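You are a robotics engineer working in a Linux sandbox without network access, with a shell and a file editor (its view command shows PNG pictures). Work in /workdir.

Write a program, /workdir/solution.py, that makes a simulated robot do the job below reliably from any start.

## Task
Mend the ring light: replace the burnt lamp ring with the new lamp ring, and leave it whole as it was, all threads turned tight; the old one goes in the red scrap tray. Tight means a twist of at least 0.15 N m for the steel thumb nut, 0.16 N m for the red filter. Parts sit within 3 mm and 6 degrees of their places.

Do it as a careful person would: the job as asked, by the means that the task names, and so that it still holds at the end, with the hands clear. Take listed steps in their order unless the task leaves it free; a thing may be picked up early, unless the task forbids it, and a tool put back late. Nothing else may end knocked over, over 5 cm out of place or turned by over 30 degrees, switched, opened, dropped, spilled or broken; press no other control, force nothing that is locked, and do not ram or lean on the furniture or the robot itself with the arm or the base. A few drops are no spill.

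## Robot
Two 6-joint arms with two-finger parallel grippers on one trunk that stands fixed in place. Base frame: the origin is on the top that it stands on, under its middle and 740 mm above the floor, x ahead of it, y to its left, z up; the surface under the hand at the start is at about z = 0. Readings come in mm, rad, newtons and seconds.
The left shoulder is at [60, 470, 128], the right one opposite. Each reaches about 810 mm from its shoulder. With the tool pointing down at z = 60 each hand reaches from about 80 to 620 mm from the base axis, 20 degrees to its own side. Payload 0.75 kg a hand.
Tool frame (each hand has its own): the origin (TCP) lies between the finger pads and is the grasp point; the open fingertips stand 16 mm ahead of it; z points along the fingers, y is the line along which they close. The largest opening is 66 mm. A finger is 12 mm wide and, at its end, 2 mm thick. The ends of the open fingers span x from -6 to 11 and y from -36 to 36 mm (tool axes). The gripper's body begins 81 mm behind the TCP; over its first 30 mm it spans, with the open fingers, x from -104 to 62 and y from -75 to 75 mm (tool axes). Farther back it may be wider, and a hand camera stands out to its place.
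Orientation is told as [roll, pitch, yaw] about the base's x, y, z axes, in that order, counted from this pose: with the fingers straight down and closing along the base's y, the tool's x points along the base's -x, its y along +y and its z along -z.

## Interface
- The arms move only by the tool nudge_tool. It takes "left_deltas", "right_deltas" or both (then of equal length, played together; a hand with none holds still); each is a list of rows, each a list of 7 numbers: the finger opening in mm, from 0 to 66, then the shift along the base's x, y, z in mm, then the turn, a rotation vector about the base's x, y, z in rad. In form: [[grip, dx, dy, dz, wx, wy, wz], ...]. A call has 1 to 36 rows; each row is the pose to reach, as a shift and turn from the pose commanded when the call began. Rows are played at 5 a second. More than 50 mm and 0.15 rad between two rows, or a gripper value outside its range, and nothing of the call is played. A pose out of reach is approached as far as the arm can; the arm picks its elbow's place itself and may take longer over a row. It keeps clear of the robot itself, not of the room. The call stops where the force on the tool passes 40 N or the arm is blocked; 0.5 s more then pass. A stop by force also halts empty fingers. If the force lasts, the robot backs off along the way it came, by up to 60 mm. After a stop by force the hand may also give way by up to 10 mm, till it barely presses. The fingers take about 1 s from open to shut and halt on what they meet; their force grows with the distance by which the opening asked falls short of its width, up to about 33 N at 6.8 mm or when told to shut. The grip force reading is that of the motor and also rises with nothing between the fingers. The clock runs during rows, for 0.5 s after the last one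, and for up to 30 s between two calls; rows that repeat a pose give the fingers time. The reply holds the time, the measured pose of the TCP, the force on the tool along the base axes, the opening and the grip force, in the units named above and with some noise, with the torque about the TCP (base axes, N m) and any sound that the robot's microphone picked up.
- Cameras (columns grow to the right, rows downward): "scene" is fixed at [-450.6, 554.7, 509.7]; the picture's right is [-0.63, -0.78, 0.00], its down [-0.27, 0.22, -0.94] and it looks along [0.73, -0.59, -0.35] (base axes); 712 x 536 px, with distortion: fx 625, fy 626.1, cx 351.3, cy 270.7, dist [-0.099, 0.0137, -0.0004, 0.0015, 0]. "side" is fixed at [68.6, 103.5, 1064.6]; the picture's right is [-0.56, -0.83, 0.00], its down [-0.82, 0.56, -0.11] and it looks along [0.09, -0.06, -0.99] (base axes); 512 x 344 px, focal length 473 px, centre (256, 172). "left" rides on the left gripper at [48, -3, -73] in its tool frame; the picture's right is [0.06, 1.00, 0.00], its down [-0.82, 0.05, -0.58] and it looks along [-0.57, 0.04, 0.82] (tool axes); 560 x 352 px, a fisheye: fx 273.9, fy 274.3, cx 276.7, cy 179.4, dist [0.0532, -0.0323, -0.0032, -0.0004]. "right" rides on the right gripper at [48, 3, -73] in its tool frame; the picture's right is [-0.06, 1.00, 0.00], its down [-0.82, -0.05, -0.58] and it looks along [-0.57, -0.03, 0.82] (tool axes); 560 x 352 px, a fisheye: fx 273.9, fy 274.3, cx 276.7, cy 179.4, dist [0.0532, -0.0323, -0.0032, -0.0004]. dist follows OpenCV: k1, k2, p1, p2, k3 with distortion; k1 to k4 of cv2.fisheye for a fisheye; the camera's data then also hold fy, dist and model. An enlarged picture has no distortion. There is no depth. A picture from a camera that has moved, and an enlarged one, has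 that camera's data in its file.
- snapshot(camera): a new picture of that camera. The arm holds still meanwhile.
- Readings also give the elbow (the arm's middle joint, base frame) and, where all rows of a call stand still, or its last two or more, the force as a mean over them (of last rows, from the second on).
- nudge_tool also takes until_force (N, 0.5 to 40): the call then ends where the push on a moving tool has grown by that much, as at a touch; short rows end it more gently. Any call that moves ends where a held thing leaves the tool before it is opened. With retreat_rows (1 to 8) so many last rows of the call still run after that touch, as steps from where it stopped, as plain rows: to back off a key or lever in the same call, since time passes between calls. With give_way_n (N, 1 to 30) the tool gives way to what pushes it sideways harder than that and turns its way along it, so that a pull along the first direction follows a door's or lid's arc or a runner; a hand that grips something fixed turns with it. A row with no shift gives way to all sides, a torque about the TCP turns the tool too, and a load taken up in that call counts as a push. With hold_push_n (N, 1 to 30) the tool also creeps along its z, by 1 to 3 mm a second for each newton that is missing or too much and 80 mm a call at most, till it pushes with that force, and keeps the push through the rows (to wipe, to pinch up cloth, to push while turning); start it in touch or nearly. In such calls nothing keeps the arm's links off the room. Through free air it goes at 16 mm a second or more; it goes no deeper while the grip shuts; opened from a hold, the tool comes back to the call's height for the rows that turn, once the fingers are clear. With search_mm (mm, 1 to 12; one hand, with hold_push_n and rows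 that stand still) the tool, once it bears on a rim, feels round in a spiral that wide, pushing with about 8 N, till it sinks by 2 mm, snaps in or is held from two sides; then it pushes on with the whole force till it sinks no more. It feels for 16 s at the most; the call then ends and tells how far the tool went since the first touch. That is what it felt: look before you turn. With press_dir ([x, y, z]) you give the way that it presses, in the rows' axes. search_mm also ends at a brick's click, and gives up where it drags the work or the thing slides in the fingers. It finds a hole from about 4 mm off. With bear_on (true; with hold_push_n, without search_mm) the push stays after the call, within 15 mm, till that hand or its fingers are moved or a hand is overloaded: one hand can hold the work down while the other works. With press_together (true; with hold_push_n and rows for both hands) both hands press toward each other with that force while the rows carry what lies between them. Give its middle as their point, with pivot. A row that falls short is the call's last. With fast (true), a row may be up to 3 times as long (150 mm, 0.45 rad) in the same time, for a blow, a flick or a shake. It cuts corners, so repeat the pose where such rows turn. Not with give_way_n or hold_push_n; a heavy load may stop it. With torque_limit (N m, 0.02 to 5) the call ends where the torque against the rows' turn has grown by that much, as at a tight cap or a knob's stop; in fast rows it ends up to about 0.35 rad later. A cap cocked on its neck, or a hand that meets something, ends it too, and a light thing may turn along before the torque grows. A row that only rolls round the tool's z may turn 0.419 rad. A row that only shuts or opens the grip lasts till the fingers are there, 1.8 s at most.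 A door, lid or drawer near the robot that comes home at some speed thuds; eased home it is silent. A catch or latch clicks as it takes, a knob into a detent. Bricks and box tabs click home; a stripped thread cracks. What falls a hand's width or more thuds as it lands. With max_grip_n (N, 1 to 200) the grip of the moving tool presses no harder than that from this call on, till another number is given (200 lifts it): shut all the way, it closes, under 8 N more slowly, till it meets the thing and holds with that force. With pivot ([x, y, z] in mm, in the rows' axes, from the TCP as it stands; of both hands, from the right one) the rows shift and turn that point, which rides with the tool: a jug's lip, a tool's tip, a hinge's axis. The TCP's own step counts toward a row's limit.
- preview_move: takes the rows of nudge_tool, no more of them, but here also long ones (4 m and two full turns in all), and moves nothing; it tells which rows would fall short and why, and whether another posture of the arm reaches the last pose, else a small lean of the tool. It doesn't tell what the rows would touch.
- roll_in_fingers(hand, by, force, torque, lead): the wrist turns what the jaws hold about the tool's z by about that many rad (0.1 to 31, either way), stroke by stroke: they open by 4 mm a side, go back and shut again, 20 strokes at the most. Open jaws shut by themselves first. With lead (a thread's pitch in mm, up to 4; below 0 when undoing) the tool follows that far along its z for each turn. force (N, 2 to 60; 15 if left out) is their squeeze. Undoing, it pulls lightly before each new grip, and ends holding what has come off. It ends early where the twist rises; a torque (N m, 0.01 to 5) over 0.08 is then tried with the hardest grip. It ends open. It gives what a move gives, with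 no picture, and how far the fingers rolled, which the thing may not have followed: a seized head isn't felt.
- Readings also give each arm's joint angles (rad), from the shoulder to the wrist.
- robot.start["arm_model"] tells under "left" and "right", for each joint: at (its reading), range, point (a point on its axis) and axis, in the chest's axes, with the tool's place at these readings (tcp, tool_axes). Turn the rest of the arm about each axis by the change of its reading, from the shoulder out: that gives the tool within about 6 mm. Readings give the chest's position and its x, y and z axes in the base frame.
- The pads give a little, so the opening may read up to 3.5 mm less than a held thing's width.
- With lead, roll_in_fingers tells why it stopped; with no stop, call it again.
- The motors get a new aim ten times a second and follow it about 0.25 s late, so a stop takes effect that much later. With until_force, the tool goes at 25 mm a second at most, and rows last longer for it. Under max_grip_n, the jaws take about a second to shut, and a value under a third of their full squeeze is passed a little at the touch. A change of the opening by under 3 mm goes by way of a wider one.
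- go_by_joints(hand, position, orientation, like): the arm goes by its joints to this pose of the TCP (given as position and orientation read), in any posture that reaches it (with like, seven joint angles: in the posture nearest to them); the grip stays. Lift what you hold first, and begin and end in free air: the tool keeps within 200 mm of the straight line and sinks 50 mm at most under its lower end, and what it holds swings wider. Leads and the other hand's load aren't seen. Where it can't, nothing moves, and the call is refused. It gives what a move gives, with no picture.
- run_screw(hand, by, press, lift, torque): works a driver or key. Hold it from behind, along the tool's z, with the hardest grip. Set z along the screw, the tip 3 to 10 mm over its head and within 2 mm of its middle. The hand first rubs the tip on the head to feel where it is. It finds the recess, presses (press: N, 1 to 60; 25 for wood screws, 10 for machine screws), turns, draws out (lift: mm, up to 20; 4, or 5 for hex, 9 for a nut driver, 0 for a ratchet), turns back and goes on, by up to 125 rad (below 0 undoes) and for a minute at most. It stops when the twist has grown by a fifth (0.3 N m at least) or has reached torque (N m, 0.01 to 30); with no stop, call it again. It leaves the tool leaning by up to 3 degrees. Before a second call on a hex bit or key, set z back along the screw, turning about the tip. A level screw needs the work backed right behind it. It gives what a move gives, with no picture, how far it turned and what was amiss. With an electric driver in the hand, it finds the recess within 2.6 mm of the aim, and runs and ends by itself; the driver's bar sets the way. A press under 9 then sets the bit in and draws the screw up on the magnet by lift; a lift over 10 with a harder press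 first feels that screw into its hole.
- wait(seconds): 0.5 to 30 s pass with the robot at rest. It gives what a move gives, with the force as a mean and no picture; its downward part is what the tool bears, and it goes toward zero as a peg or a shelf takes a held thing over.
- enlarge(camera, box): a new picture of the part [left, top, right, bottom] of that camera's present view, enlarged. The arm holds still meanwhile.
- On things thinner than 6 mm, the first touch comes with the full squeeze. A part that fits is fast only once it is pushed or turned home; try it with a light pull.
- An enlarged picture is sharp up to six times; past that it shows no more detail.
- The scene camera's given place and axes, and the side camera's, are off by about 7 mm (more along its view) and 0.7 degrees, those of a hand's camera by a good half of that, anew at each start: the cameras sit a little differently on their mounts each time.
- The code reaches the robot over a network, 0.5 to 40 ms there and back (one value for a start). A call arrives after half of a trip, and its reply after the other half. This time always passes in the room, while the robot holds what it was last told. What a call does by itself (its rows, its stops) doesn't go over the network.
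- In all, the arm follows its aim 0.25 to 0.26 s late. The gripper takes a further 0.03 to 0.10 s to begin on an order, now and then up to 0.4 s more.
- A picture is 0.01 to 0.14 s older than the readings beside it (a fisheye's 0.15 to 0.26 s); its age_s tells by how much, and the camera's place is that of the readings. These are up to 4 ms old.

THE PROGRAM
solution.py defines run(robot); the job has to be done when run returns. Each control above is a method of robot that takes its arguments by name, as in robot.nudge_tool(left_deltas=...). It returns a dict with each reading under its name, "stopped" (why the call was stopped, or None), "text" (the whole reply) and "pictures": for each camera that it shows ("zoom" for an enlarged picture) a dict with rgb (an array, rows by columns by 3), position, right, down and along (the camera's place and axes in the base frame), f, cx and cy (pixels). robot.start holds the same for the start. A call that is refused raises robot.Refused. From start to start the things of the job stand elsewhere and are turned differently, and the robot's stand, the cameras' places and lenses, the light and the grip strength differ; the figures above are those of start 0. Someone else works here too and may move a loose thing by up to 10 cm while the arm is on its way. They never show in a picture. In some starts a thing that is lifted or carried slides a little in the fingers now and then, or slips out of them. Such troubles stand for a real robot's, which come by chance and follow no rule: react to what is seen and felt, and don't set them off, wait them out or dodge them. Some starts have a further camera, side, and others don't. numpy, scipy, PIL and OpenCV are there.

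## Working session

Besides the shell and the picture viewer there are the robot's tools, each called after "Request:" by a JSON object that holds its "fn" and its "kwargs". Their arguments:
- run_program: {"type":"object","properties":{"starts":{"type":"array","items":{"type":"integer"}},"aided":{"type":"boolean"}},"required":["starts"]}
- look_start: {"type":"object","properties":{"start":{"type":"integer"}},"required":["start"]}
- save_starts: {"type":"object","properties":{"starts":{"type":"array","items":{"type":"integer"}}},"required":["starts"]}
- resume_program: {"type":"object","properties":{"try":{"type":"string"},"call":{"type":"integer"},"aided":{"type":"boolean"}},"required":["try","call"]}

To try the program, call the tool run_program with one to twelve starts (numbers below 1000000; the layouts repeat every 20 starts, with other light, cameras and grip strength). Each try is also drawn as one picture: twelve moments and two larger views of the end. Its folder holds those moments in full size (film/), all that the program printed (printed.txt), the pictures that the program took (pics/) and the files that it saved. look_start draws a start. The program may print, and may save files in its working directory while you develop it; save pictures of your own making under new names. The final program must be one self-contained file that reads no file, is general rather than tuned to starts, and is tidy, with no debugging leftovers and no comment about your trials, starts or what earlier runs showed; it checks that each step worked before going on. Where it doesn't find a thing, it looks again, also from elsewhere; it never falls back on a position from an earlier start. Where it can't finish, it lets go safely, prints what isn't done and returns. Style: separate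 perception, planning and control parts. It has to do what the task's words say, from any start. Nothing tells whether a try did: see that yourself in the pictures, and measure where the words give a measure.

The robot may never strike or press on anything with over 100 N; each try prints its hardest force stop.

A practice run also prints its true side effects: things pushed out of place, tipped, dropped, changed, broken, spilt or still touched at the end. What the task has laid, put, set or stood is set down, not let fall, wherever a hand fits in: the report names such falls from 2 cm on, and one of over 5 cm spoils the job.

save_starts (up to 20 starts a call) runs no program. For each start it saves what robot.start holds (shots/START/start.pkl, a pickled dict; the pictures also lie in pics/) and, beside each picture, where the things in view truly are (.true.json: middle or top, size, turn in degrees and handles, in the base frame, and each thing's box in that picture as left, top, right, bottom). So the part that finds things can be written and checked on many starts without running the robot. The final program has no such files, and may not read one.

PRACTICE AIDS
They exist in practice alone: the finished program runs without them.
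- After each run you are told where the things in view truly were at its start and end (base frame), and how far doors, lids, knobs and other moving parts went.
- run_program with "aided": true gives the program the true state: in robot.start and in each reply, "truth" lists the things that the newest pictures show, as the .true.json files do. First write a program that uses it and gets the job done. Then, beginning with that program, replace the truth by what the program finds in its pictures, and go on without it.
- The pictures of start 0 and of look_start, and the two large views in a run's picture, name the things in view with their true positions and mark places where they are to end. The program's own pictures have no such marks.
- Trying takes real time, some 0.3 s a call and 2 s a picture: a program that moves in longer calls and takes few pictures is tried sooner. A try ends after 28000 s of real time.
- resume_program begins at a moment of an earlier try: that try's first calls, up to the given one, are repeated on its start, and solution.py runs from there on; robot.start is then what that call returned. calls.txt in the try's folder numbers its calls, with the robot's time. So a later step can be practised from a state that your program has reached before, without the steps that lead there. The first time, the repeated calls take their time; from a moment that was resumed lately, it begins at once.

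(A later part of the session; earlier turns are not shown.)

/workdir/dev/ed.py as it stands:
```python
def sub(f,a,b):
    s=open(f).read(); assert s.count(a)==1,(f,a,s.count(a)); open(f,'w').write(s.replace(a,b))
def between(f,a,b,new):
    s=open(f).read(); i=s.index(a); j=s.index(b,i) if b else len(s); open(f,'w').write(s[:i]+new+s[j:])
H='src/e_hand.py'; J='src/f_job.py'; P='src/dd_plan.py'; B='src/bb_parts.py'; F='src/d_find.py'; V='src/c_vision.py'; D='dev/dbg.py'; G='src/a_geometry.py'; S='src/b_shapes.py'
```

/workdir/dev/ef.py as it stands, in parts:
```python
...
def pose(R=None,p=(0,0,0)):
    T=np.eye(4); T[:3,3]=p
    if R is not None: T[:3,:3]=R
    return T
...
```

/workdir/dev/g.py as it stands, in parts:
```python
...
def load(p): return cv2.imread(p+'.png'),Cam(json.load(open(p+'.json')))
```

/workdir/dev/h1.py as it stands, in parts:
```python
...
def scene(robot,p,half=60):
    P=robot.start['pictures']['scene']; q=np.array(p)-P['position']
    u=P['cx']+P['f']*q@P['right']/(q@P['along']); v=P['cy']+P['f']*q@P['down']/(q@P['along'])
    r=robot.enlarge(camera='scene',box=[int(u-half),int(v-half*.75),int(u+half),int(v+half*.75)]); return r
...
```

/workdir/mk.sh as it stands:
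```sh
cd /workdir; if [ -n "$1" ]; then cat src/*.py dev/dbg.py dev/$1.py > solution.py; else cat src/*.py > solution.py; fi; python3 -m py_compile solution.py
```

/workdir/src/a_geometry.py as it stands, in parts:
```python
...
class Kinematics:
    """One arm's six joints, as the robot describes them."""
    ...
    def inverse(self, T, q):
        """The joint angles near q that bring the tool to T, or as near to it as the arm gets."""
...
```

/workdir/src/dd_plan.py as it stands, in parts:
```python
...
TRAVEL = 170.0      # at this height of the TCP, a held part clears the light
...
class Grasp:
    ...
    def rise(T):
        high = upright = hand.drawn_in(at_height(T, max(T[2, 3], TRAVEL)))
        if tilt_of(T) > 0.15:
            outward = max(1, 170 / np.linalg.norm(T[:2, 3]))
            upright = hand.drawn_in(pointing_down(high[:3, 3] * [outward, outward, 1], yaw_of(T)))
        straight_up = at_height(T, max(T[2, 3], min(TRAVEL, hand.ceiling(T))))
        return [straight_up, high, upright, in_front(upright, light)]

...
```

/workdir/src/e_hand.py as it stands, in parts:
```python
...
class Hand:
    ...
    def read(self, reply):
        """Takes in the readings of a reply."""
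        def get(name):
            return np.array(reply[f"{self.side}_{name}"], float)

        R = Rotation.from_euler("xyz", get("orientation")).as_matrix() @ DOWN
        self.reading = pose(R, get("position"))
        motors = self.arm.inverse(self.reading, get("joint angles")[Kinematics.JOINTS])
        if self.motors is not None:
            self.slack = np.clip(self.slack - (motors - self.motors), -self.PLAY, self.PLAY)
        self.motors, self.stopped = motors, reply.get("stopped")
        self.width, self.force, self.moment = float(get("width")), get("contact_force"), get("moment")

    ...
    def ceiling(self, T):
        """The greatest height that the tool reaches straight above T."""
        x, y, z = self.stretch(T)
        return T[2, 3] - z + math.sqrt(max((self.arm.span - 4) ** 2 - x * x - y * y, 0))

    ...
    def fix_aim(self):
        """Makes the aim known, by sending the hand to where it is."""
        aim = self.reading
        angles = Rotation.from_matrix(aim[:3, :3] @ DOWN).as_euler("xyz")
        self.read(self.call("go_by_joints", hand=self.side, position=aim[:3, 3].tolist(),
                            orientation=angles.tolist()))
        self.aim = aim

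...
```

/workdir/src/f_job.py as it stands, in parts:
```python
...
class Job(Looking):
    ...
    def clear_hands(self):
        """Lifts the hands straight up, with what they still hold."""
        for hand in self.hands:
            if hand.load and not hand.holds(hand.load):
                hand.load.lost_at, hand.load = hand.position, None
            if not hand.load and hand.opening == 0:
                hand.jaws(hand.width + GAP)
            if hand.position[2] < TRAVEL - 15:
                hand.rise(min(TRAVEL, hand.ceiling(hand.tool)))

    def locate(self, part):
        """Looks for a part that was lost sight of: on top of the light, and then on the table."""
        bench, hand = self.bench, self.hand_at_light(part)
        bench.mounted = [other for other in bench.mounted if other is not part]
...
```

```bash
cd /workdir; cat > /tmp/e.py <<'EOF'
exec(open('dev/ed.py').read())
sub(J,'''        """Lifts the hands straight up, with what they still hold."""
        for hand in self.hands:
''','''        """Lifts the hands straight up, with what they still hold."""
        for hand in self.hands:
            stopped = hand.stopped
''')
sub(J,'''                hand.rise(min(TRAVEL, hand.ceiling(hand.tool)))
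''','''                hand.rise(min(TRAVEL, hand.ceiling(hand.tool)))
            if stopped:
                with suppress(Trouble):
                    hand.fix_aim()
''')
EOF
python3 /tmp/e.py && sh mk.sh full && echo built; cat dev/full.py; cat > /tmp/c.py <<'EOF'
exec(open('/workdir/dev/lib.py').read())
import glob
for r in sorted(glob.glob('runs/039_*')): print(open(r+'/calls.txt').read().split('\n')[:4])
EOF
python3 /tmp/c.py | cut -c1-600; sed -n 1,166p src/a_geometry.py
```

```text
built
def run(robot): debug(_run,robot)
['1 0.8 s go_by_joints', '2 1.5 s go_by_joints', '3 5.2 s nudge_tool', '4 7.3 s nudge_tool']
['1 0.8 s go_by_joints', '2 1.6 s go_by_joints', '3 5.8 s nudge_tool', '4 8.8 s nudge_tool']
['1 0.9 s go_by_joints', '2 1.6 s go_by_joints', '3 5.0 s nudge_tool', '4 7.8 s nudge_tool']
['1 0.8 s go_by_joints', '2 1.5 s go_by_joints', '3 4.9 s nudge_tool', '4 7.0 s nudge_tool']
"""Mend the ring light: take it apart, swap the lamp ring, and put it together again.

Lengths are in mm, angles in rad, poses are 4 x 4 matrices. The file has five parts: geometry,
the shapes of things, perception, planning, and control (one hand, then the job itself).
"""
import math
from contextlib import suppress
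from dataclasses import dataclass, replace
from functools import lru_cache

import cv2
import numpy as np
from scipy import ndimage
from scipy.optimize import least_squares
from scipy.spatial import ConvexHull
from scipy.spatial.transform import Rotation

# ======================================================================================
# Geometry
# ======================================================================================

DOWN = np.diag([-1.0, 1.0, -1.0])
UP = np.array([0.0, 0.0, 1.0])


class Trouble(Exception):
    """A step could not be done."""


def turn(vector):
    return cv2.Rodrigues(np.array(vector, float))[0]


def turn_vector(R):
    return Rotation.from_matrix(R).as_rotvec()


def pose(R=None, p=(0, 0, 0)):
    T = np.eye(4)
    T[:3, 3] = p
    if R is not None:
        T[:3, :3] = R
    return T


def shift(x, y, z):
    return pose(None, (x, y, z))


def standing(p, yaw=0.0):
    """The pose of a thing that stands upright at p."""
    return pose(turn([0, 0, yaw]), p)


def pointing_down(p, yaw):
    """The pose of a tool at p with its fingers straight down."""
    return pose(turn([0, 0, yaw]) @ DOWN, p)


def at_height(T, z):
    return shift(0, 0, z - T[2, 3]) @ T


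def inv(T):
    return pose(T[:3, :3].T, -T[:3, :3].T @ T[:3, 3])


def apply(T, points):
    return np.asarray(points, float) @ T[:3, :3].T + T[:3, 3]


def twist(x, pivot=(0, 0, 0)):
    """The pose that turns by x[:3] about a pivot and shifts by x[3:]."""
    R = turn(x[:3])
    return pose(R, pivot - R @ pivot + x[3:])


def gap(A, B, pivot=(0, 0, 0)):
    """The x for which B = A @ twist(x, pivot)."""
    E = inv(A) @ B
    return np.r_[turn_vector(E[:3, :3]), apply(E, pivot) - pivot]


def apart(A, B):
    """The distance between two poses, seen from above."""
    return np.linalg.norm((A - B)[:2, 3])


def spread(degrees, mm):
    """Standard deviations for the six parts of a twist."""
    return np.r_[np.radians(degrees) * np.ones(3), mm * np.ones(3)]


def wrap(angle, period=2 * math.pi):
    return (angle + period / 2) % period - period / 2


def yaw_of(T):
    """The turn about the vertical of an upright thing or of a tool that points down."""
    return math.atan2(-T[0, 1], T[1, 1])


def tilt_of(T):
    """The angle between the vertical and the z axis, whether that points up or down."""
    return math.acos(min(abs(T[2, 2]), 1))


def orthonormal(columns):
    u, _, vt = np.linalg.svd(np.array(columns, float).T)
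    return u @ vt


def heading(angle):
    return np.array([math.cos(angle), math.sin(angle), 0.0])


class Kinematics:
    """One arm's six joints, as the robot describes them."""

    JOINTS = [0, 1, 3, 4, 5, 6]

    def __init__(self, start, side):
        model = start["arm_model"][side]
        chest = pose(orthonormal(start["chest axes"]), start["chest position"])
        self.rest = np.array(model["at"])[self.JOINTS]
        self.limits = np.array(model["range"])[self.JOINTS]
        self.points = apply(chest, np.array(model["point"])[self.JOINTS])
        axes = np.array(model["axis"])[self.JOINTS] @ chest[:3, :3].T
        self.axes = axes / np.linalg.norm(axes, axis=1, keepdims=True)
        self.tool = chest @ pose(orthonormal(model["tool_axes"]), model["tcp"])
        self.shoulder, elbow, wrist = self.points[[1, 2, 4]]
        self.span = np.linalg.norm(elbow - self.shoulder) + np.linalg.norm(wrist - elbow)
        self.hand_length = np.linalg.norm(self.tool[:3, 3] - wrist)
        self.clockwise = np.eye(6)[5] * np.sign(self.axes[5] @ self.tool[:3, 2])

    def chain(self, q):
        """The tool's pose, and each joint's axis and a point on it."""
        T, axes, points = np.eye(4), [], []
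        for axis, point, angle in zip(self.axes, self.points, q - self.rest):
            axes.append(T[:3, :3] @ axis)
            points.append(apply(T, point))
            R = turn(axis * angle)
            T = T @ pose(R, point - R @ point)
        return T @ self.tool, np.array(axes), np.array(points)

    def forward(self, q):
        return self.chain(q)[0]

    def lever(self, q):
        """How far the wrist stands out from the shoulder, seen from above."""
        return np.linalg.norm((self.chain(q)[2][4] - self.shoulder)[:2])

    def inverse(self, T, q):
        """The joint angles near q that bring the tool to T, or as near to it as the arm gets."""
        q = np.array(q, float)
        for _ in range(25):
            F, axes, points = self.chain(q)
            J = np.r_[axes.T * 200, np.cross(axes, F[:3, 3] - points).T]
            error = np.r_[turn_vector(T[:3, :3] @ F[:3, :3].T) * 200, T[:3, 3] - F[:3, 3]]
            step = np.linalg.solve(J.T @ J + 4 * np.eye(6), J.T @ error)
            q += step * min(1, 0.3 / max(abs(step).max(), 1e-9))
            if abs(step).max() < 2e-5:
                break
        return q
```

```bash
cd /workdir; cat > /tmp/e.py <<'EOF'
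exec(open('dev/ed.py').read())
sub(H,'''        self.reading = pose(R, get("position"))
        motors = self.arm.inverse(self.reading, get("joint angles")[Kinematics.JOINTS])
''','''        self.reading, self.posture = pose(R, get("position")), get("joint angles")
        motors = self.arm.inverse(self.reading, self.posture[Kinematics.JOINTS])
''')
sub(H,'orientation=angles.tolist()))','orientation=angles.tolist(), like=self.posture.tolist()))')
EOF
python3 /tmp/e.py && sh mk.sh full && echo built; rm -rf runs/038*/pics
```

```text
built
```

Request:
{"fn": "run_program", "kwargs": {"starts": [156,10,158,161], "aided": true}}

```text
start 156: the program ran to its end; ended at 1349 s after 829 calls; force stops 0; side effects: none; picture: runs/040_start156/film.png
truly, at the start (base frame, mm): lamp ring middle [212.0, -101.0, 7.0], turned 22.0 degrees; reflector ring middle [260.0, 30.0, 82.0], turned -90.0 degrees; diffuser ring middle [260.0, 30.0, 93.0], turned -90.0 degrees; polariser ring middle [260.0, 30.0, 103.0], turned -90.0 degrees; lamp clamp middle [260.0, 30.0, 113.0], turned -90.0 degrees; steel thumb nut middle [260.0, 73.0, 125.0], turned -90.0 degrees; steel thumb nut middle [260.0, -13.0, 125.0], turned -90.0 degrees; red filter middle [260.0, 30.0, 124.0], turned -90.0 degrees; burnt lamp ring middle [260.0, 30.0, 69.0], turned -90.0 degrees; red scrap tray top [230.0, -270.0, 4.0], turned -90.0 degrees; ring light leaflet middle [465.0, 46.0, 133.0], turned -81.0 degrees; scrap tray middle [230.0, -270.0, 14.0], turned -90.0 degrees
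truly, at the end (base frame, mm): lamp ring middle [260.0, 29.0, 69.0], turned 79.0 degrees; reflector ring middle [261.0, 30.0, 82.0], turned -86.0 degrees; diffuser ring middle [261.0, 29.0, 93.0], turned -100.0 degrees; polariser ring middle [261.0, 30.0, 103.0], turned -89.0 degrees; lamp clamp middle [260.0, 30.0, 113.0], turned -90.0 degrees; steel thumb nut middle [260.0, 73.0, 125.0], turned 171.0 degrees; steel thumb nut middle [260.0, -13.0, 125.0], turned -54.0 degrees; red filter middle [260.0, 30.0, 124.0], turned -41.0 degrees; burnt lamp ring middle [227.0, -269.0, 11.0], turned 0.0 degrees; red scrap tray top [230.0, -270.0, 4.0], turned -90.0 degrees; scrap tray middle [230.0, -270.0, 14.0], turned -90.0 degrees; notebook middle [550.0, 490.0, 7.0], turned -82.0 degrees; pen pot middle [600.0, -470.0, 49.0], turned -90.0 degrees
The ring light is mended.

start 10: the program ran to its end; ended at 1144 s after 700 calls; force stops 0; side effects: none; picture: runs/040_start10/film.png
truly, at the start (base frame, mm): lamp ring middle [81.0, -75.0, 7.0], turned -164.0 degrees; reflector ring middle [210.0, 80.0, 82.0], turned -90.0 degrees; diffuser ring middle [210.0, 80.0, 93.0], turned -90.0 degrees; polariser ring middle [210.0, 80.0, 103.0], turned -90.0 degrees; lamp clamp middle [210.0, 80.0, 113.0], turned -90.0 degrees; steel thumb nut middle [210.0, 123.0, 125.0], turned -90.0 degrees; steel thumb nut middle [210.0, 37.0, 125.0], turned -90.0 degrees; red filter middle [210.0, 80.0, 124.0], turned -90.0 degrees; burnt lamp ring middle [210.0, 80.0, 69.0], turned -90.0 degrees; red scrap tray top [246.0, -56.0, 4.0], turned -66.0 degrees; ring light leaflet middle [483.0, 190.0, 133.0], turned -84.0 degrees; scrap tray middle [246.0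, -56.0, 14.0], turned -66.0 degrees
truly, at the end (base frame, mm): lamp ring middle [211.0, 79.0, 69.0], turned 146.0 degrees; reflector ring middle [211.0, 80.0, 82.0], turned -120.0 degrees; diffuser ring middle [211.0, 80.0, 93.0], turned -90.0 degrees; polariser ring middle [211.0, 80.0, 103.0], turned -89.0 degrees; lamp clamp middle [210.0, 79.0, 113.0], turned -90.0 degrees; steel thumb nut middle [210.0, 123.0, 125.0], turned 179.0 degrees; steel thumb nut middle [210.0, 37.0, 125.0], turned 163.0 degrees; red filter middle [210.0, 80.0, 124.0], turned -74.0 degrees; burnt lamp ring middle [251.0, -55.0, 11.0], turned -140.0 degrees; red scrap tray top [246.0, -56.0, 4.0], turned -66.0 degrees; pen pot middle [550.0, -420.0, 49.0], turned -90.0 degrees; notebook middle [500.0, 540.0, 7.0], turned -82.0 degrees; ring light leaflet middle [483.0, 190.0, 133.0], turned -84.0 degrees; steel parts dish middle [520.0, -690.0, 21.0], turned -90.0 degrees; scrap tray middle [246.0, -56.0, 14.0], turned -66.0 degrees
The ring light is mended.

start 158: the program ran to its end; ended at 1230 s after 769 calls; force stops 0; side effects: none; picture: runs/040_start158/film.png
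truly, at the start (base frame, mm): lamp ring middle [107.0, 174.0, 7.0], turned 108.0 degrees; reflector ring middle [210.0, 80.0, 82.0], turned -90.0 degrees; diffuser ring middle [210.0, 80.0, 93.0], turned -90.0 degrees; polariser ring middle [210.0, 80.0, 103.0], turned -90.0 degrees; lamp clamp middle [210.0, 80.0, 113.0], turned -90.0 degrees; steel thumb nut middle [210.0, 123.0, 125.0], turned -90.0 degrees; steel thumb nut middle [210.0, 37.0, 125.0], turned -90.0 degrees; red filter middle [210.0, 80.0, 124.0], turned -90.0 degrees; burnt lamp ring middle [210.0, 80.0, 69.0], turned -90.0 degrees; red scrap tray top [225.0, -35.0, 4.0], turned 7.0 degrees; scrap tray middle [225.0, -35.0, 14.0], turned 7.0 degrees; ring light leaflet middle [442.0, 107.0, 133.0], turned -92.0 degrees; notebook middle [500.0, 540.0, 7.0], turned -82.0 degrees
truly, at the end (base frame, mm): lamp ring middle [210.0, 79.0, 69.0], turned 121.0 degrees; reflector ring middle [211.0, 80.0, 82.0], turned -92.0 degrees; diffuser ring middle [211.0, 80.0, 93.0], turned -101.0 degrees; polariser ring middle [210.0, 79.0, 103.0], turned -91.0 degrees; lamp clamp middle [211.0, 79.0, 113.0], turned -90.0 degrees; steel thumb nut middle [210.0, 123.0, 125.0], turned 141.0 degrees; steel thumb nut middle [210.0, 37.0, 125.0], turned 164.0 degrees; red filter middle [210.0, 80.0, 124.0], turned -82.0 degrees; burnt lamp ring middle [229.0, -36.0, 11.0], turned -118.0 degrees; red scrap tray top [225.0, -35.0, 4.0], turned 7.0 degrees; pen pot middle [550.0, -420.0, 49.0], turned -90.0 degrees; notebook middle [500.0, 540.0, 7.0], turned -82.0 degrees; ring light leaflet middle [442.0, 107.0, 133.0], turned -92.0 degrees; steel parts dish middle [520.0, -690.0, 21.0], turned -90.0 degrees
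The ring light is mended.

start 161: the program ran to its end; ended at 1311 s after 813 calls; force stops 0; side effects: none; picture: runs/040_start161/film.png
truly, at the start (base frame, mm): lamp ring middle [226.0, -146.0, 7.0], turned -85.0 degrees; reflector ring middle [260.0, 30.0, 82.0], turned -90.0 degrees; diffuser ring middle [260.0, 30.0, 93.0], turned -90.0 degrees; polariser ring middle [260.0, 30.0, 103.0], turned -90.0 degrees; lamp clamp middle [260.0, 30.0, 113.0], turned -90.0 degrees; steel thumb nut middle [260.0, 73.0, 125.0], turned -90.0 degrees; steel thumb nut middle [260.0, -13.0, 125.0], turned -90.0 degrees; red filter middle [260.0, 30.0, 124.0], turned -90.0 degrees; burnt lamp ring middle [260.0, 30.0, 69.0], turned -90.0 degrees; red scrap tray top [230.0, -270.0, 4.0], turned -90.0 degrees; scrap tray middle [230.0, -270.0, 14.0], turned -90.0 degrees; notebook middle [550.0, 490.0, 7.0], turned -82.0 degrees; ring light leaflet middle [443.0, 60.0, 133.0], turned -97.0 degrees
truly, at the end (base frame, mm): lamp ring middle [261.0, 30.0, 69.0], turned 94.0 degrees; reflector ring middle [260.0, 30.0, 82.0], turned 100.0 degrees; diffuser ring middle [260.0, 29.0, 93.0], turned -89.0 degrees; polariser ring middle [260.0, 29.0, 103.0], turned -88.0 degrees; lamp clamp middle [261.0, 30.0, 113.0], turned -90.0 degrees; steel thumb nut middle [260.0, 73.0, 125.0], turned 169.0 degrees; steel thumb nut middle [260.0, -13.0, 125.0], turned -92.0 degrees; red filter middle [260.0, 30.0, 124.0], turned -66.0 degrees; burnt lamp ring middle [229.0, -269.0, 11.0], turned 30.0 degrees; red scrap tray top [230.0, -270.0, 4.0], turned -90.0 degrees; scrap tray middle [230.0, -270.0, 14.0], turned -90.0 degrees; notebook middle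 [550.0, 490.0, 7.0], turned -82.0 degrees; pen pot middle [600.0, -470.0, 49.0], turned -90.0 degrees; ring light leaflet middle [443.0, 60.0, 133.0], turned -97.0 degrees
The ring light is mended.
```

```bash
cd /workdir; ls shots | head -30 | tr '\n' ' '; ls shots/0 shots/0/pics; python3 - <<'EOF'
import json,glob
f=sorted(glob.glob('shots/0/**/*scene.true.json',recursive=True))[0]
d=json.load(open(f))
for t in (d if isinstance(d,list) else d.get('things',d)): print(t)
EOF
```

```text
0 1 10 11 12 13 14 15 16 17 18 19 2 3 4 5 6 7 8 9 shots/0:
pics
start.pkl

shots/0/pics:
000_left.json
000_left.png
000_left.true.json
000_right.json
000_right.png
000_right.true.json
000_scene.json
000_scene.png
000_scene.true.json
000_side.json
000_side.png
000_side.true.json
{'name': 'lamp ring', 'centre': [128.0, 112.0, 7.0], 'size': [52.0, 52.0, 14.0], 'yaw': 10.0, 'tilt': 0, 'foot_top_z': [0.0, 14.0], 'box': [325, 411, 363, 440]}
{'name': 'reflector ring', 'centre': [260.0, 80.0, 82.0], 'size': [52.0, 52.0, 12.0], 'yaw': -90.0, 'tilt': 0, 'foot_top_z': [76.0, 88.0], 'box': [289, 334, 323, 346]}
{'name': 'diffuser ring', 'centre': [260.0, 80.0, 93.0], 'size': [52.0, 52.0, 10.0], 'yaw': -90.0, 'tilt': 0, 'foot_top_z': [88.0, 98.0], 'box': [289, 327, 323, 340]}
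{'name': 'polariser ring', 'centre': [260.0, 80.0, 103.0], 'size': [52.0, 52.0, 10.0], 'yaw': -90.0, 'tilt': 0, 'foot_top_z': [98.0, 108.0], 'box': [291, 323, 323, 334]}
{'name': 'lamp clamp', 'centre': [260.0, 80.0, 113.0], 'size': [106.0, 52.0, 8.0], 'yaw': -90.0, 'tilt': 0, 'foot_top_z': [109.0, 117.0], 'box': [271, 304, 338, 332]}
{'name': 'steel thumb nut', 'centre': [260.0, 123.0, 125.0], 'size': [24.0, 24.0, 16.0], 'yaw': -90.0, 'tilt': 0, 'foot_top_z': [117.0, 133.0], 'box': [272, 309, 289, 324]}
{'name': 'steel thumb nut', 'centre': [260.0, 37.0, 125.0], 'size': [24.0, 24.0, 16.0], 'yaw': -90.0, 'tilt': 0, 'foot_top_z': [117.0, 133.0], 'box': [320, 294, 337, 309]}
{'name': 'red filter', 'centre': [260.0, 80.0, 124.0], 'size': [35.0, 35.0, 14.0], 'yaw': -90.0, 'tilt': 0, 'foot_top_z': [117.0, 131.0], 'box': [293, 301, 317, 319]}
{'name': 'burnt lamp ring', 'centre': [260.0, 80.0, 69.0], 'size': [52.0, 52.0, 14.0], 'yaw': -90.0, 'tilt': 0, 'foot_top_z': [62.0, 76.0], 'box': [289, 340, 324, 355]}
{'name': 'red scrap tray', 'top': [230.0, -220.0, 4.0], 'size': [110.0, 90.0], 'yaw': -90.0}
{'name': 'ring light leaflet', 'centre': [505.0, 198.0, 133.0], 'size': [420.0, 193.0, 265.0], 'yaw': -80.0, 'tilt': 0, 'foot_top_z': [0.0, 265.0], 'box': [63, 172, 292, 417]}
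{'name': 'scrap tray', 'centre': [230.0, -220.0, 14.0], 'size': [120.0, 100.0, 28.0], 'yaw': -90.0, 'tilt': 0, 'foot_top_z': [0.0, 28.0], 'box': [413, 303, 488, 353]}
```

View /workdir/runs/040_start161/film.png

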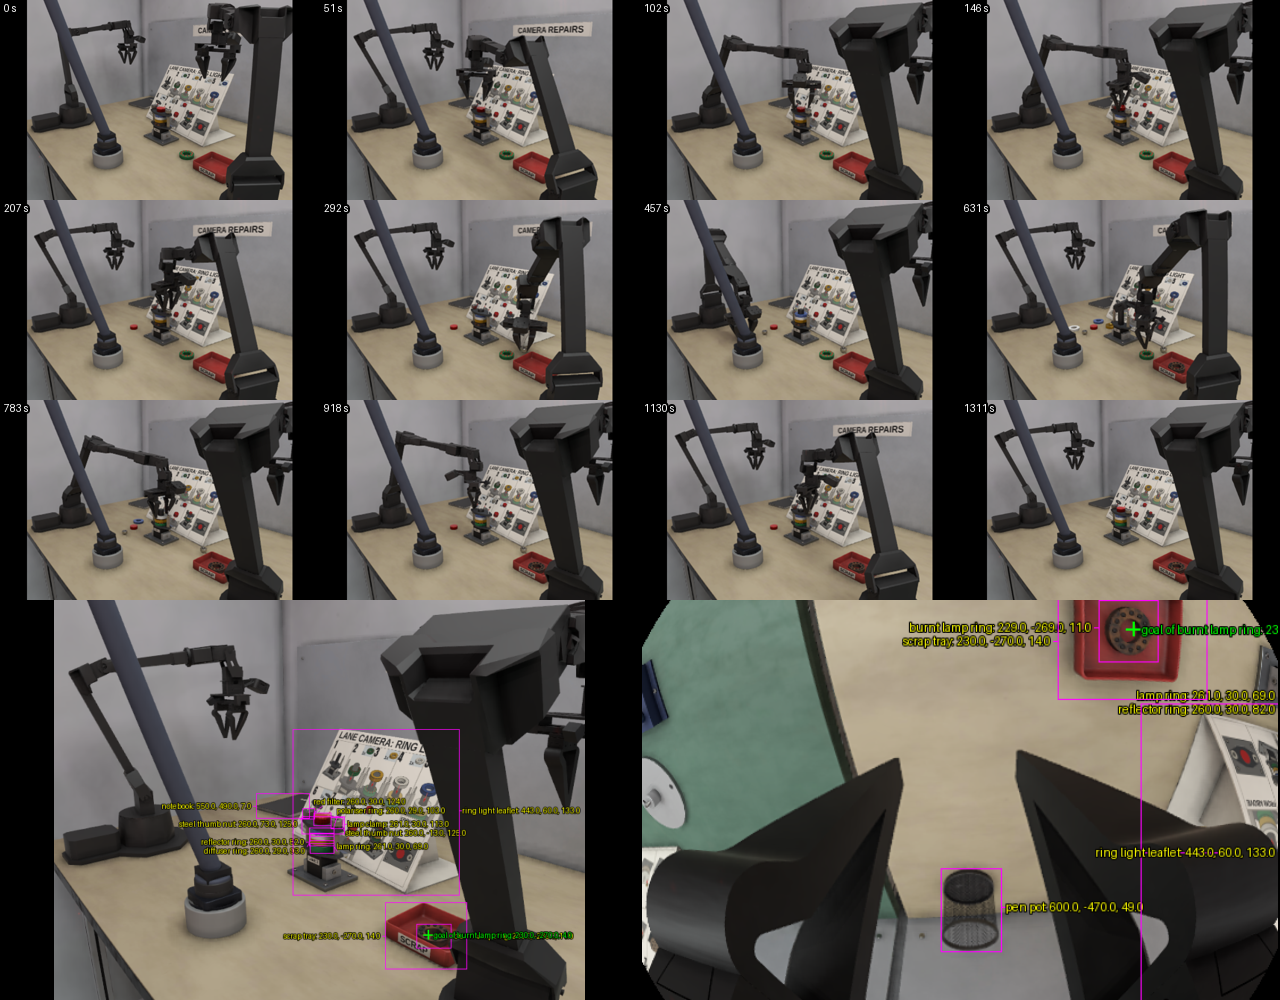

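```bash
cd /workdir; sh mk.sh; cp -r src /tmp/src_bak11; wc -l solution.py; awk 'length>110' solution.py; grep -n -i "truth\|debug\|pickle\|open(\|trial\|start [0-9]\|TODO\|print(" solution.py; python3 - <<'EOF'
import ast,re,collections
s=open('solution.py').read(); t=ast.parse(s)
names=[n.name for n in ast.walk(t) if isinstance(n,(ast.FunctionDef,ast.ClassDef))]
names+=[x.id for n in ast.walk(t) if isinstance(n,ast.Assign) for x in ast.walk(n.targets[0]) if isinstance(x,ast.Name) and x.id.isupper()]
print('unused',[n for n in set(names) if len(re.findall(r'\b'+n+r'\b',s))<2])
for f in ast.walk(t):
    if isinstance(f,ast.FunctionDef):
        st={x.id for x in ast.walk(f) if isinstance(x,ast.Name) and isinstance(x.ctx,ast.Store)}|{a.arg for a in f.args.args}
        ld={x.id for x in ast.walk(f) if isinstance(x,ast.Name) and isinstance(x.ctx,ast.Load)}
        u=st-ld-{'_','self'}
        if u: print(f.name,u)
        if f.end_lineno-f.lineno>32: print('long',f.name,f.end_lineno-f.lineno)
EOF
python3 -m pyflakes solution.py 2>&1 | head; grep -n "#" solution.py | grep -v "====" | cut -c1-150; sed -n '/^class Overhead/,/^def propose(/p' solution.py
```

```text
2135 solution.py
2104:                print(f"Amiss: {trouble}.")
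2135:    print(f"Not done: {'; '.join(left)}." if left else "The ring light is mended.")
unused ['run']
edges {'eye'}
python3.13: No module named pyflakes
19:# Geometry
168:# Shapes
293:# The gripper, in its tool frame.
294:TIP = 16.0              # the fingertips stand this far ahead of the TCP
331:# The robot's own mast, in the base frame.
334:# The ring light, with its origin on the table under the barrel and its posts along y.
338:LEAD = 1.0 / (2 * math.pi)      # the threads' advance for each radian
339:PLATE = (44.3, 59.4, 8.0)       # the base plate's half widths and its height
347:# The scrap tray, with its long sides along y.
351:# A thumb nut: the height of its head's middle, and the ways (tilt, yaw) in which it can lie still.
375:    kind: str               # "ring", "clamp", "nut", "filter" or "tray"
377:    width: float            # along its x, between the faces that the fingers hold
379:    hold: float = 0.0       # the height of the fingertips above its underside when it is held
380:    seat: tuple = None      # its place in the light's frame
381:    bore: float = 0.0       # the radius of the hole in its top
382:    thread: float = 0.0     # the lift at which its thread begins
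383:    lift: float = 0.0       # how far above its seat it sits while it is on the light
384:    place: np.ndarray = None    # its pose while it lies loose
385:    lost_at: np.ndarray = None  # where it was last known to be, while its place is not known
386:    askew: bool = False         # whether it may lie, or sit in the fingers, any way up
387:    tilt: float = 0.0           # how far a nut lies tipped over; its place stays upright beneath it
388:    belief: np.ndarray = 0.0    # the evidence so far for each way that a nut can lie
389:    cornered: bool = False      # whether it lies so awkwardly that it is taken just as it comes
482:# Perception
701:# Hue (degrees), saturation, and brightness against the table's, once the colour cast is taken out.
772:            picture -= cv2.GaussianBlur(picture, (0, 0), 1 / self.cell)     # takes out soft shadows
993:# Planning
996:TRAVEL = 170.0      # at this height of the TCP, a held part clears the light
997:HOVER = 62.0        # from this height of the TCP, a thing on the table is looked at
998:GAP = 14.0          # the open fingers are this much wider than a part
999:LEAN_REACH = 80.0   # a leaning tool reaches this much farther than an upright one
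1000:BEHIND = 90.0       # from this far behind the light on, tall things may stand in the way
1009:    # What is not known is taken to rise from where the bare table ends, like a card that leans back.
1063:        unknown[np.flatnonzero(ground.any(1))[-1] - 5:] = 1000      # a wall may stand behind the table
1205:# Control: one hand
1215:    STICTION = np.radians([0.18, 0.2, 0.46, 0.19, 0.22, 0.11])  # a joint trails its aim by this
1216:    PLAY = np.radians([0.1, 0.05, 0.05, 0.14, 0.06, 0.07])      # a link trails its motor by this
1217:    SLIGHT = np.radians([0.02, 0.05, 0.05, 0.06, 0.06, 0.1])    # not worth a move
1218:    LOADING = np.radians([0, 0.0014, 0, 0, 0, 0])   # more stiction for each mm of the arm's lever
1476:# Control: the job
1589:                hand.picture(close=False)       # shows the camera the table's colour
1721:    SNUG = 0.13         # N m: a thread has met its seat
1722:    TIGHT = 0.2         # N m: what the threads need, and the wrist's own friction
1743:    # ---- loose parts
1880:    # ---- the light
2026:    # ---- the steps of the job
2059:    # ---- the whole job
2103:            except Exception as trouble:    # a fit that breaks down is a trouble like any other
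class Overhead:
    """The edges in a view, or near a place, redrawn from straight above and true to scale at one height."""

    def __init__(self, view, height, near=None):
        eye = view.camera[:3, 3]
        middle, reach, finest = (eye, 1.4 * (eye[2] - height), 0.7) if near is None else (near, 44, 0.45)
        self.eye, self.height, self.cell = eye, height, max(finest, (eye[2] - height) / view.focal[0])
        count = int(reach / 2 / self.cell)
        self.corner = middle[:2] - 2 * count * self.cell
        coarse = self.corner + (np.indices((count, count)).reshape(2, -1).T * 4 + 1.5) * self.cell
        Q = apply(inv(view.camera), lifted(coarse, height))
        size = (4 * count, 4 * count)
        pixels = cv2.resize(np.float32(view.project(Q)).reshape(count, count, 2), size)
        seen = view.sees(Q)
        taken = 0.4 * ~seen
        taken[seen] = ~looks_bare(view, Q[seen])
        seen, self.taken = (cv2.resize(np.float32(a).reshape(count, count), size) for a in (seen, taken))
        picture = cv2.remap(view.tone, pixels, None, cv2.INTER_LINEAR, borderMode=cv2.BORDER_REPLICATE)
        if near is not None:
            picture -= cv2.GaussianBlur(picture, (0, 0), 1 / self.cell)     # takes out soft shadows
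        gx, gy = (cv2.Sobel(picture, -1, *order, scale=1 / 8) for order in ((0, 1), (1, 0)))
        doubled = np.dstack([(gx * gx - gy * gy).sum(2), 2 * (gx * gy).sum(2)])
        energy = (gx * gx + gy * gy).sum(2)
        self.edges = cv2.GaussianBlur(doubled * ((seen > 0.99) / (energy + 12))[..., None], (0, 0), 0.8)

    def cast(self, points):
        """The places at which points of any height appear."""
        rays = points - self.eye
        return self.eye[:2] + rays[..., :2] * (self.height - self.eye[2]) / rays[..., 2:]

    def leave_out(self, solid, T):
        """Wipes out a known solid. Of a broad one, on which things may lie, the inner edges stay."""
        faces = np.array([lifted(solid.outline, z) for z in (solid.z0, min(solid.z1, 0.8 * self.eye[2]))])
        faces = np.int32((self.cast(apply(T, faces)) - self.corner)[..., ::-1] / self.cell)
        outline, mask = cv2.convexHull(faces.reshape(-1, 2)), np.ones(self.taken.shape, np.uint8)
        rim = cv2.polylines(mask, [*faces, outline], True, 0, int(8 / self.cell)).copy()
        cv2.fillConvexPoly(mask, outline, 0)
        self.edges *= (rim if solid.lengths.max() > 80 else mask)[..., None]
        self.taken *= mask

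    def match(self, points, directions):
        """For each cell, how well an outline that is centred there agrees with the edges."""
        cells = np.round(points / self.cell).astype(int)
        half = abs(cells).max()
        angle = 2 * np.arctan2(directions[:, 0], -directions[:, 1])
        score = 0
        for channel, wave in enumerate((np.cos(angle), np.sin(angle))):
            kernel = np.zeros((2 * half + 1, 2 * half + 1), np.float32)
            np.add.at(kernel, tuple((cells + half).T), wave / len(wave))
            score = score + cv2.filter2D(self.edges[..., channel], -1, kernel, borderType=cv2.BORDER_CONSTANT)
        return score

    def peaks(self, scores, least, count):
        """The cells and the places of the highest peaks in a map of scores."""
        highest = ndimage.maximum_filter(scores, int(12 / self.cell))
        cells = np.argwhere((scores > least) & (scores == highest))
        cells = sorted(map(tuple, cells), key=lambda cell: -scores[cell])[:count]
        return [(cell, self.corner + np.array(cell) * self.cell) for cell in cells]


def propose(view, thing, level, count=8):
```

```bash
cd /workdir; cat > /tmp/e.py <<'EOF'
exec(open('dev/ed.py').read())
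sub(F,'''        taken = 0.4 * ~seen
''','''        taken = 0.4 * ~seen     # how likely it is that a place is not bare table
''')
EOF
python3 /tmp/e.py && sh mk.sh && cp solution.py dev/solution_041.py && md5sum solution.py; rm -rf runs/037*/pics runs/039*/pics
```

```text
4408cfbd9b9321186c7322075357d521  solution.py
```

Request:
{"fn": "run_program", "kwargs": {"starts": [163,164,165,166,167,168,169]}}

```text
start 163: the program ran to its end; ended at 1374 s after 898 calls; force stops 0; side effects: none; picture: runs/041_start163/film.png
truly, at the start (base frame, mm): lamp ring middle [153.0, -113.0, 7.0], turned -78.0 degrees; reflector ring middle [310.0, 30.0, 82.0], turned -90.0 degrees; diffuser ring middle [310.0, 30.0, 93.0], turned -90.0 degrees; polariser ring middle [310.0, 30.0, 103.0], turned -90.0 degrees; lamp clamp middle [310.0, 30.0, 113.0], turned -90.0 degrees; steel thumb nut middle [310.0, 73.0, 125.0], turned -90.0 degrees; steel thumb nut middle [310.0, -13.0, 125.0], turned -90.0 degrees; red filter middle [310.0, 30.0, 124.0], turned -90.0 degrees; burnt lamp ring middle [310.0, 30.0, 69.0], turned -90.0 degrees; red scrap tray top [280.0, -270.0, 4.0], turned -90.0 degrees; scrap tray middle [280.0, -270.0, 14.0], turned -90.0 degrees; ring light leaflet middle [573.0, -61.0, 133.0], turned -93.0 degrees
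truly, at the end (base frame, mm): lamp ring middle [311.0, 30.0, 69.0], turned -78.0 degrees; reflector ring middle [310.0, 29.0, 82.0], turned -90.0 degrees; diffuser ring middle [311.0, 30.0, 93.0], turned -59.0 degrees; polariser ring middle [310.0, 29.0, 103.0], turned -90.0 degrees; lamp clamp middle [311.0, 30.0, 113.0], turned -90.0 degrees; steel thumb nut middle [310.0, 73.0, 125.0], turned 173.0 degrees; steel thumb nut middle [310.0, -13.0, 125.0], turned 137.0 degrees; red filter middle [310.0, 30.0, 124.0], turned -70.0 degrees; burnt lamp ring middle [282.0, -271.0, 11.0], turned -29.0 degrees; red scrap tray top [279.0, -272.0, 4.0], turned -90.0 degrees; scrap tray middle [279.0, -272.0, 14.0], turned -90.0 degrees; notebook middle [600.0, 490.0, 7.0], turned -82.0 degrees
The ring light is mended.

start 164: the program ran to its end; ended at 1169 s after 743 calls; force stops 0; side effects: none; picture: runs/041_start164/film.png
truly, at the start (base frame, mm): lamp ring middle [337.0, 149.0, 7.0], turned -112.0 degrees; reflector ring middle [260.0, 80.0, 82.0], turned -90.0 degrees; diffuser ring middle [260.0, 80.0, 93.0], turned -90.0 degrees; polariser ring middle [260.0, 80.0, 103.0], turned -90.0 degrees; lamp clamp middle [260.0, 80.0, 113.0], turned -90.0 degrees; steel thumb nut middle [260.0, 123.0, 125.0], turned -90.0 degrees; steel thumb nut middle [260.0, 37.0, 125.0], turned -90.0 degrees; red filter middle [260.0, 80.0, 124.0], turned -90.0 degrees; burnt lamp ring middle [260.0, 80.0, 69.0], turned -90.0 degrees; red scrap tray top [230.0, -220.0, 4.0], turned -90.0 degrees; ring light leaflet middle [507.0, 2.0, 133.0], turned -94.0 degrees; scrap tray middle [230.0, -220.0, 14.0], turned -90.0 degrees
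truly, at the end (base frame, mm): lamp ring middle [261.0, 80.0, 69.0], turned 99.0 degrees; reflector ring middle [260.0, 79.0, 82.0], turned -111.0 degrees; diffuser ring middle [261.0, 80.0, 93.0], turned -91.0 degrees; polariser ring middle [261.0, 80.0, 103.0], turned -90.0 degrees; lamp clamp middle [260.0, 79.0, 113.0], turned -90.0 degrees; steel thumb nut middle [260.0, 123.0, 125.0], turned 174.0 degrees; steel thumb nut middle [260.0, 37.0, 125.0], turned 165.0 degrees; red filter middle [260.0, 80.0, 124.0], turned -49.0 degrees; burnt lamp ring middle [232.0, -219.0, 11.0], turned 41.0 degrees; red scrap tray top [230.0, -220.0, 4.0], turned -90.0 degrees; scrap tray middle [230.0, -220.0, 14.0], turned -90.0 degrees; notebook middle [550.0, 540.0, 7.0], turned -82.0 degrees; pen pot middle [600.0, -420.0, 49.0], turned -90.0 degrees
The ring light is mended.

start 165: the program ran to its end; ended at 1241 s after 780 calls; force stops 0; side effects: none; picture: runs/041_start165/film.png
truly, at the start (base frame, mm): lamp ring middle [292.0, -44.0, 7.0], turned 163.0 degrees; reflector ring middle [260.0, 80.0, 82.0], turned -90.0 degrees; diffuser ring middle [260.0, 80.0, 93.0], turned -90.0 degrees; polariser ring middle [260.0, 80.0, 103.0], turned -90.0 degrees; lamp clamp middle [260.0, 80.0, 113.0], turned -90.0 degrees; steel thumb nut middle [260.0, 123.0, 125.0], turned -90.0 degrees; steel thumb nut middle [260.0, 37.0, 125.0], turned -90.0 degrees; red filter middle [260.0, 80.0, 124.0], turned -90.0 degrees; burnt lamp ring middle [260.0, 80.0, 69.0], turned -90.0 degrees; red scrap tray top [230.0, -220.0, 4.0], turned -90.0 degrees; scrap tray middle [230.0, -220.0, 14.0], turned -90.0 degrees; ring light leaflet middle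 [507.0, 196.0, 133.0], turned -78.0 degrees
truly, at the end (base frame, mm): lamp ring middle [261.0, 79.0, 69.0], turned 103.0 degrees; reflector ring middle [261.0, 80.0, 82.0], turned -88.0 degrees; diffuser ring middle [260.0, 79.0, 93.0], turned -99.0 degrees; polariser ring middle [261.0, 80.0, 103.0], turned -90.0 degrees; lamp clamp middle [260.0, 79.0, 113.0], turned -90.0 degrees; steel thumb nut middle [260.0, 123.0, 125.0], turned 166.0 degrees; steel thumb nut middle [260.0, 37.0, 125.0], turned 160.0 degrees; red filter middle [260.0, 80.0, 124.0], turned -65.0 degrees; burnt lamp ring middle [231.0, -217.0, 11.0], turned -30.0 degrees; red scrap tray top [230.0, -220.0, 4.0], turned -90.0 degrees; scrap tray middle [230.0, -220.0, 14.0], turned -90.0 degrees; ring light leaflet middle [507.0, 196.0, 133.0], turned -78.0 degrees; notebook middle [550.0, 540.0, 7.0], turned -82.0 degrees; pen pot middle [600.0, -420.0, 49.0], turned -90.0 degrees
The ring light is mended.

start 166: the program ran to its end; ended at 1231 s after 765 calls; force stops 0; side effects: none; picture: runs/041_start166/film.png
truly, at the start (base frame, mm): lamp ring middle [177.0, 14.0, 7.0], turned -29.0 degrees; reflector ring middle [260.0, 80.0, 82.0], turned -90.0 degrees; diffuser ring middle [260.0, 80.0, 93.0], turned -90.0 degrees; polariser ring middle [260.0, 80.0, 103.0], turned -90.0 degrees; lamp clamp middle [260.0, 80.0, 113.0], turned -90.0 degrees; steel thumb nut middle [260.0, 123.0, 125.0], turned -90.0 degrees; steel thumb nut middle [260.0, 37.0, 125.0], turned -90.0 degrees; red filter middle [260.0, 80.0, 124.0], turned -90.0 degrees; burnt lamp ring middle [260.0, 80.0, 69.0], turned -90.0 degrees; red scrap tray top [230.0, -220.0, 4.0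], turned -90.0 degrees; ring light leaflet middle [477.0, 67.0, 133.0], turned -85.0 degrees; scrap tray middle [230.0, -220.0, 14.0], turned -90.0 degrees
truly, at the end (base frame, mm): lamp ring middle [261.0, 80.0, 69.0], turned 1.0 degrees; reflector ring middle [260.0, 79.0, 82.0], turned -89.0 degrees; diffuser ring middle [260.0, 79.0, 93.0], turned -88.0 degrees; polariser ring middle [261.0, 80.0, 103.0], turned -79.0 degrees; lamp clamp middle [260.0, 79.0, 113.0], turned -90.0 degrees; steel thumb nut middle [260.0, 123.0, 125.0], turned -175.0 degrees; steel thumb nut middle [260.0, 37.0, 125.0], turned 179.0 degrees; red filter middle [260.0, 80.0, 124.0], turned -87.0 degrees; burnt lamp ring middle [232.0, -219.0, 11.0], turned 21.0 degrees; red scrap tray top [230.0, -220.0, 4.0], turned -90.0 degrees; scrap tray middle [230.0, -220.0, 14.0], turned -90.0 degrees; notebook middle [550.0, 540.0, 7.0], turned -82.0 degrees; pen pot middle [600.0, -420.0, 49.0], turned -90.0 degrees; ring light leaflet middle [477.0, 67.0, 133.0], turned -85.0 degrees
The ring light is mended.

start 167: the program ran to its end; ended at 1355 s after 880 calls; force stops 0; side effects: none; picture: runs/041_start167/film.png
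truly, at the start (base frame, mm): lamp ring middle [323.0, -118.0, 7.0], turned -15.0 degrees; reflector ring middle [360.0, 30.0, 82.0], turned -90.0 degrees; diffuser ring middle [360.0, 30.0, 93.0], turned -90.0 degrees; polariser ring middle [360.0, 30.0, 103.0], turned -90.0 degrees; lamp clamp middle [360.0, 30.0, 113.0], turned -90.0 degrees; steel thumb nut middle [360.0, 73.0, 125.0], turned -90.0 degrees; steel thumb nut middle [360.0, -13.0, 125.0], turned -90.0 degrees; red filter middle [360.0, 30.0, 124.0], turned -90.0 degrees; burnt lamp ring middle [360.0, 30.0, 69.0], turned -90.0 degrees; red scrap tray top [259.0, 2.0, 4.0], turned -87.0 degrees; scrap tray middle [259.0, 2.0, 14.0], turned -87.0 degrees; ring light leaflet middle [545.0, -26.0, 133.0], turned -103.0 degrees
truly, at the end (base frame, mm): lamp ring middle [360.0, 30.0, 69.0], turned -176.0 degrees; reflector ring middle [360.0, 29.0, 82.0], turned -88.0 degrees; diffuser ring middle [360.0, 29.0, 93.0], turned -83.0 degrees; polariser ring middle [361.0, 30.0, 103.0], turned -90.0 degrees; lamp clamp middle [361.0, 30.0, 113.0], turned -90.0 degrees; steel thumb nut middle [360.0, 73.0, 125.0], turned 135.0 degrees; steel thumb nut middle [360.0, -13.0, 125.0], turned 173.0 degrees; red filter middle [360.0, 30.0, 124.0], turned -58.0 degrees; burnt lamp ring middle [264.0, 2.0, 11.0], turned -144.0 degrees; red scrap tray top [259.0, 2.0, 4.0], turned -87.0 degrees; notebook middle [650.0, 490.0, 7.0], turned -82.0 degrees
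The ring light is mended.

start 168: the program ran to its end; ended at 1401 s after 911 calls; force stops 0; side effects: none; picture: runs/041_start168/film.png
truly, at the start (base frame, mm): lamp ring middle [279.0, -201.0, 7.0], turned -133.0 degrees; reflector ring middle [360.0, -20.0, 82.0], turned -90.0 degrees; diffuser ring middle [360.0, -20.0, 93.0], turned -90.0 degrees; polariser ring middle [360.0, -20.0, 103.0], turned -90.0 degrees; lamp clamp middle [360.0, -20.0, 113.0], turned -90.0 degrees; steel thumb nut middle [360.0, 23.0, 125.0], turned -90.0 degrees; steel thumb nut middle [360.0, -63.0, 125.0], turned -90.0 degrees; red filter middle [360.0, -20.0, 124.0], turned -90.0 degrees; burnt lamp ring middle [360.0, -20.0, 69.0], turned -90.0 degrees; red scrap tray top [330.0, -320.0, 4.0], turned -90.0 degrees; scrap tray middle [330.0, -320.0, 14.0], turned -90.0 degrees; notebook middle [650.0, 440.0, 7.0], turned -82.0 degrees; ring light leaflet middle [619.0, 15.0, 133.0], turned -94.0 degrees
truly, at the end (base frame, mm): lamp ring middle [360.0, -19.0, 69.0], turned -124.0 degrees; reflector ring middle [360.0, -19.0, 82.0], turned -98.0 degrees; diffuser ring middle [361.0, -20.0, 93.0], turned -98.0 degrees; polariser ring middle [360.0, -19.0, 103.0], turned -97.0 degrees; lamp clamp middle [360.0, -20.0, 113.0], turned -90.0 degrees; steel thumb nut middle [360.0, 23.0, 125.0], turned 144.0 degrees; steel thumb nut middle [360.0, -63.0, 125.0], turned 166.0 degrees; red filter middle [360.0, -20.0, 124.0], turned -78.0 degrees; burnt lamp ring middle [332.0, -318.0, 11.0], turned -36.0 degrees; red scrap tray top [330.0, -320.0, 4.0], turned -90.0 degrees; scrap tray middle [330.0, -320.0, 14.0], turned -90.0 degrees
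The ring light is mended.

start 169: the program ran to its end; ended at 1322 s after 844 calls; force stops 0; side effects: none; picture: runs/041_start169/film.png
truly, at the start (base frame, mm): lamp ring middle [214.0, 16.0, 7.0], turned -73.0 degrees; reflector ring middle [360.0, 80.0, 82.0], turned -90.0 degrees; diffuser ring middle [360.0, 80.0, 93.0], turned -90.0 degrees; polariser ring middle [360.0, 80.0, 103.0], turned -90.0 degrees; lamp clamp middle [360.0, 80.0, 113.0], turned -90.0 degrees; steel thumb nut middle [360.0, 123.0, 125.0], turned -90.0 degrees; steel thumb nut middle [360.0, 37.0, 125.0], turned -90.0 degrees; red filter middle [360.0, 80.0, 124.0], turned -90.0 degrees; burnt lamp ring middle [360.0, 80.0, 69.0], turned -90.0 degrees; red scrap tray top [403.0, -71.0, 4.0], turned 27.0 degrees; scrap tray middle [403.0, -71.0, 14.0], turned 27.0 degrees; ring light leaflet middle [653.0, 151.0, 133.0], turned -86.0 degrees
truly, at the end (base frame, mm): lamp ring middle [360.0, 79.0, 69.0], turned -73.0 degrees; reflector ring middle [360.0, 79.0, 82.0], turned -89.0 degrees; diffuser ring middle [361.0, 80.0, 93.0], turned -88.0 degrees; polariser ring middle [361.0, 80.0, 103.0], turned -90.0 degrees; lamp clamp middle [360.0, 79.0, 113.0], turned -90.0 degrees; steel thumb nut middle [360.0, 123.0, 125.0], turned 158.0 degrees; steel thumb nut middle [360.0, 37.0, 125.0], turned 151.0 degrees; red filter middle [360.0, 80.0, 124.0], turned -80.0 degrees; burnt lamp ring middle [401.0, -74.0, 11.0], turned -79.0 degrees; red scrap tray top [400.0, -76.0, 4.0], turned 27.0 degrees; pen pot middle [700.0, -420.0, 49.0], turned -90.0 degrees
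The ring light is mended.
```

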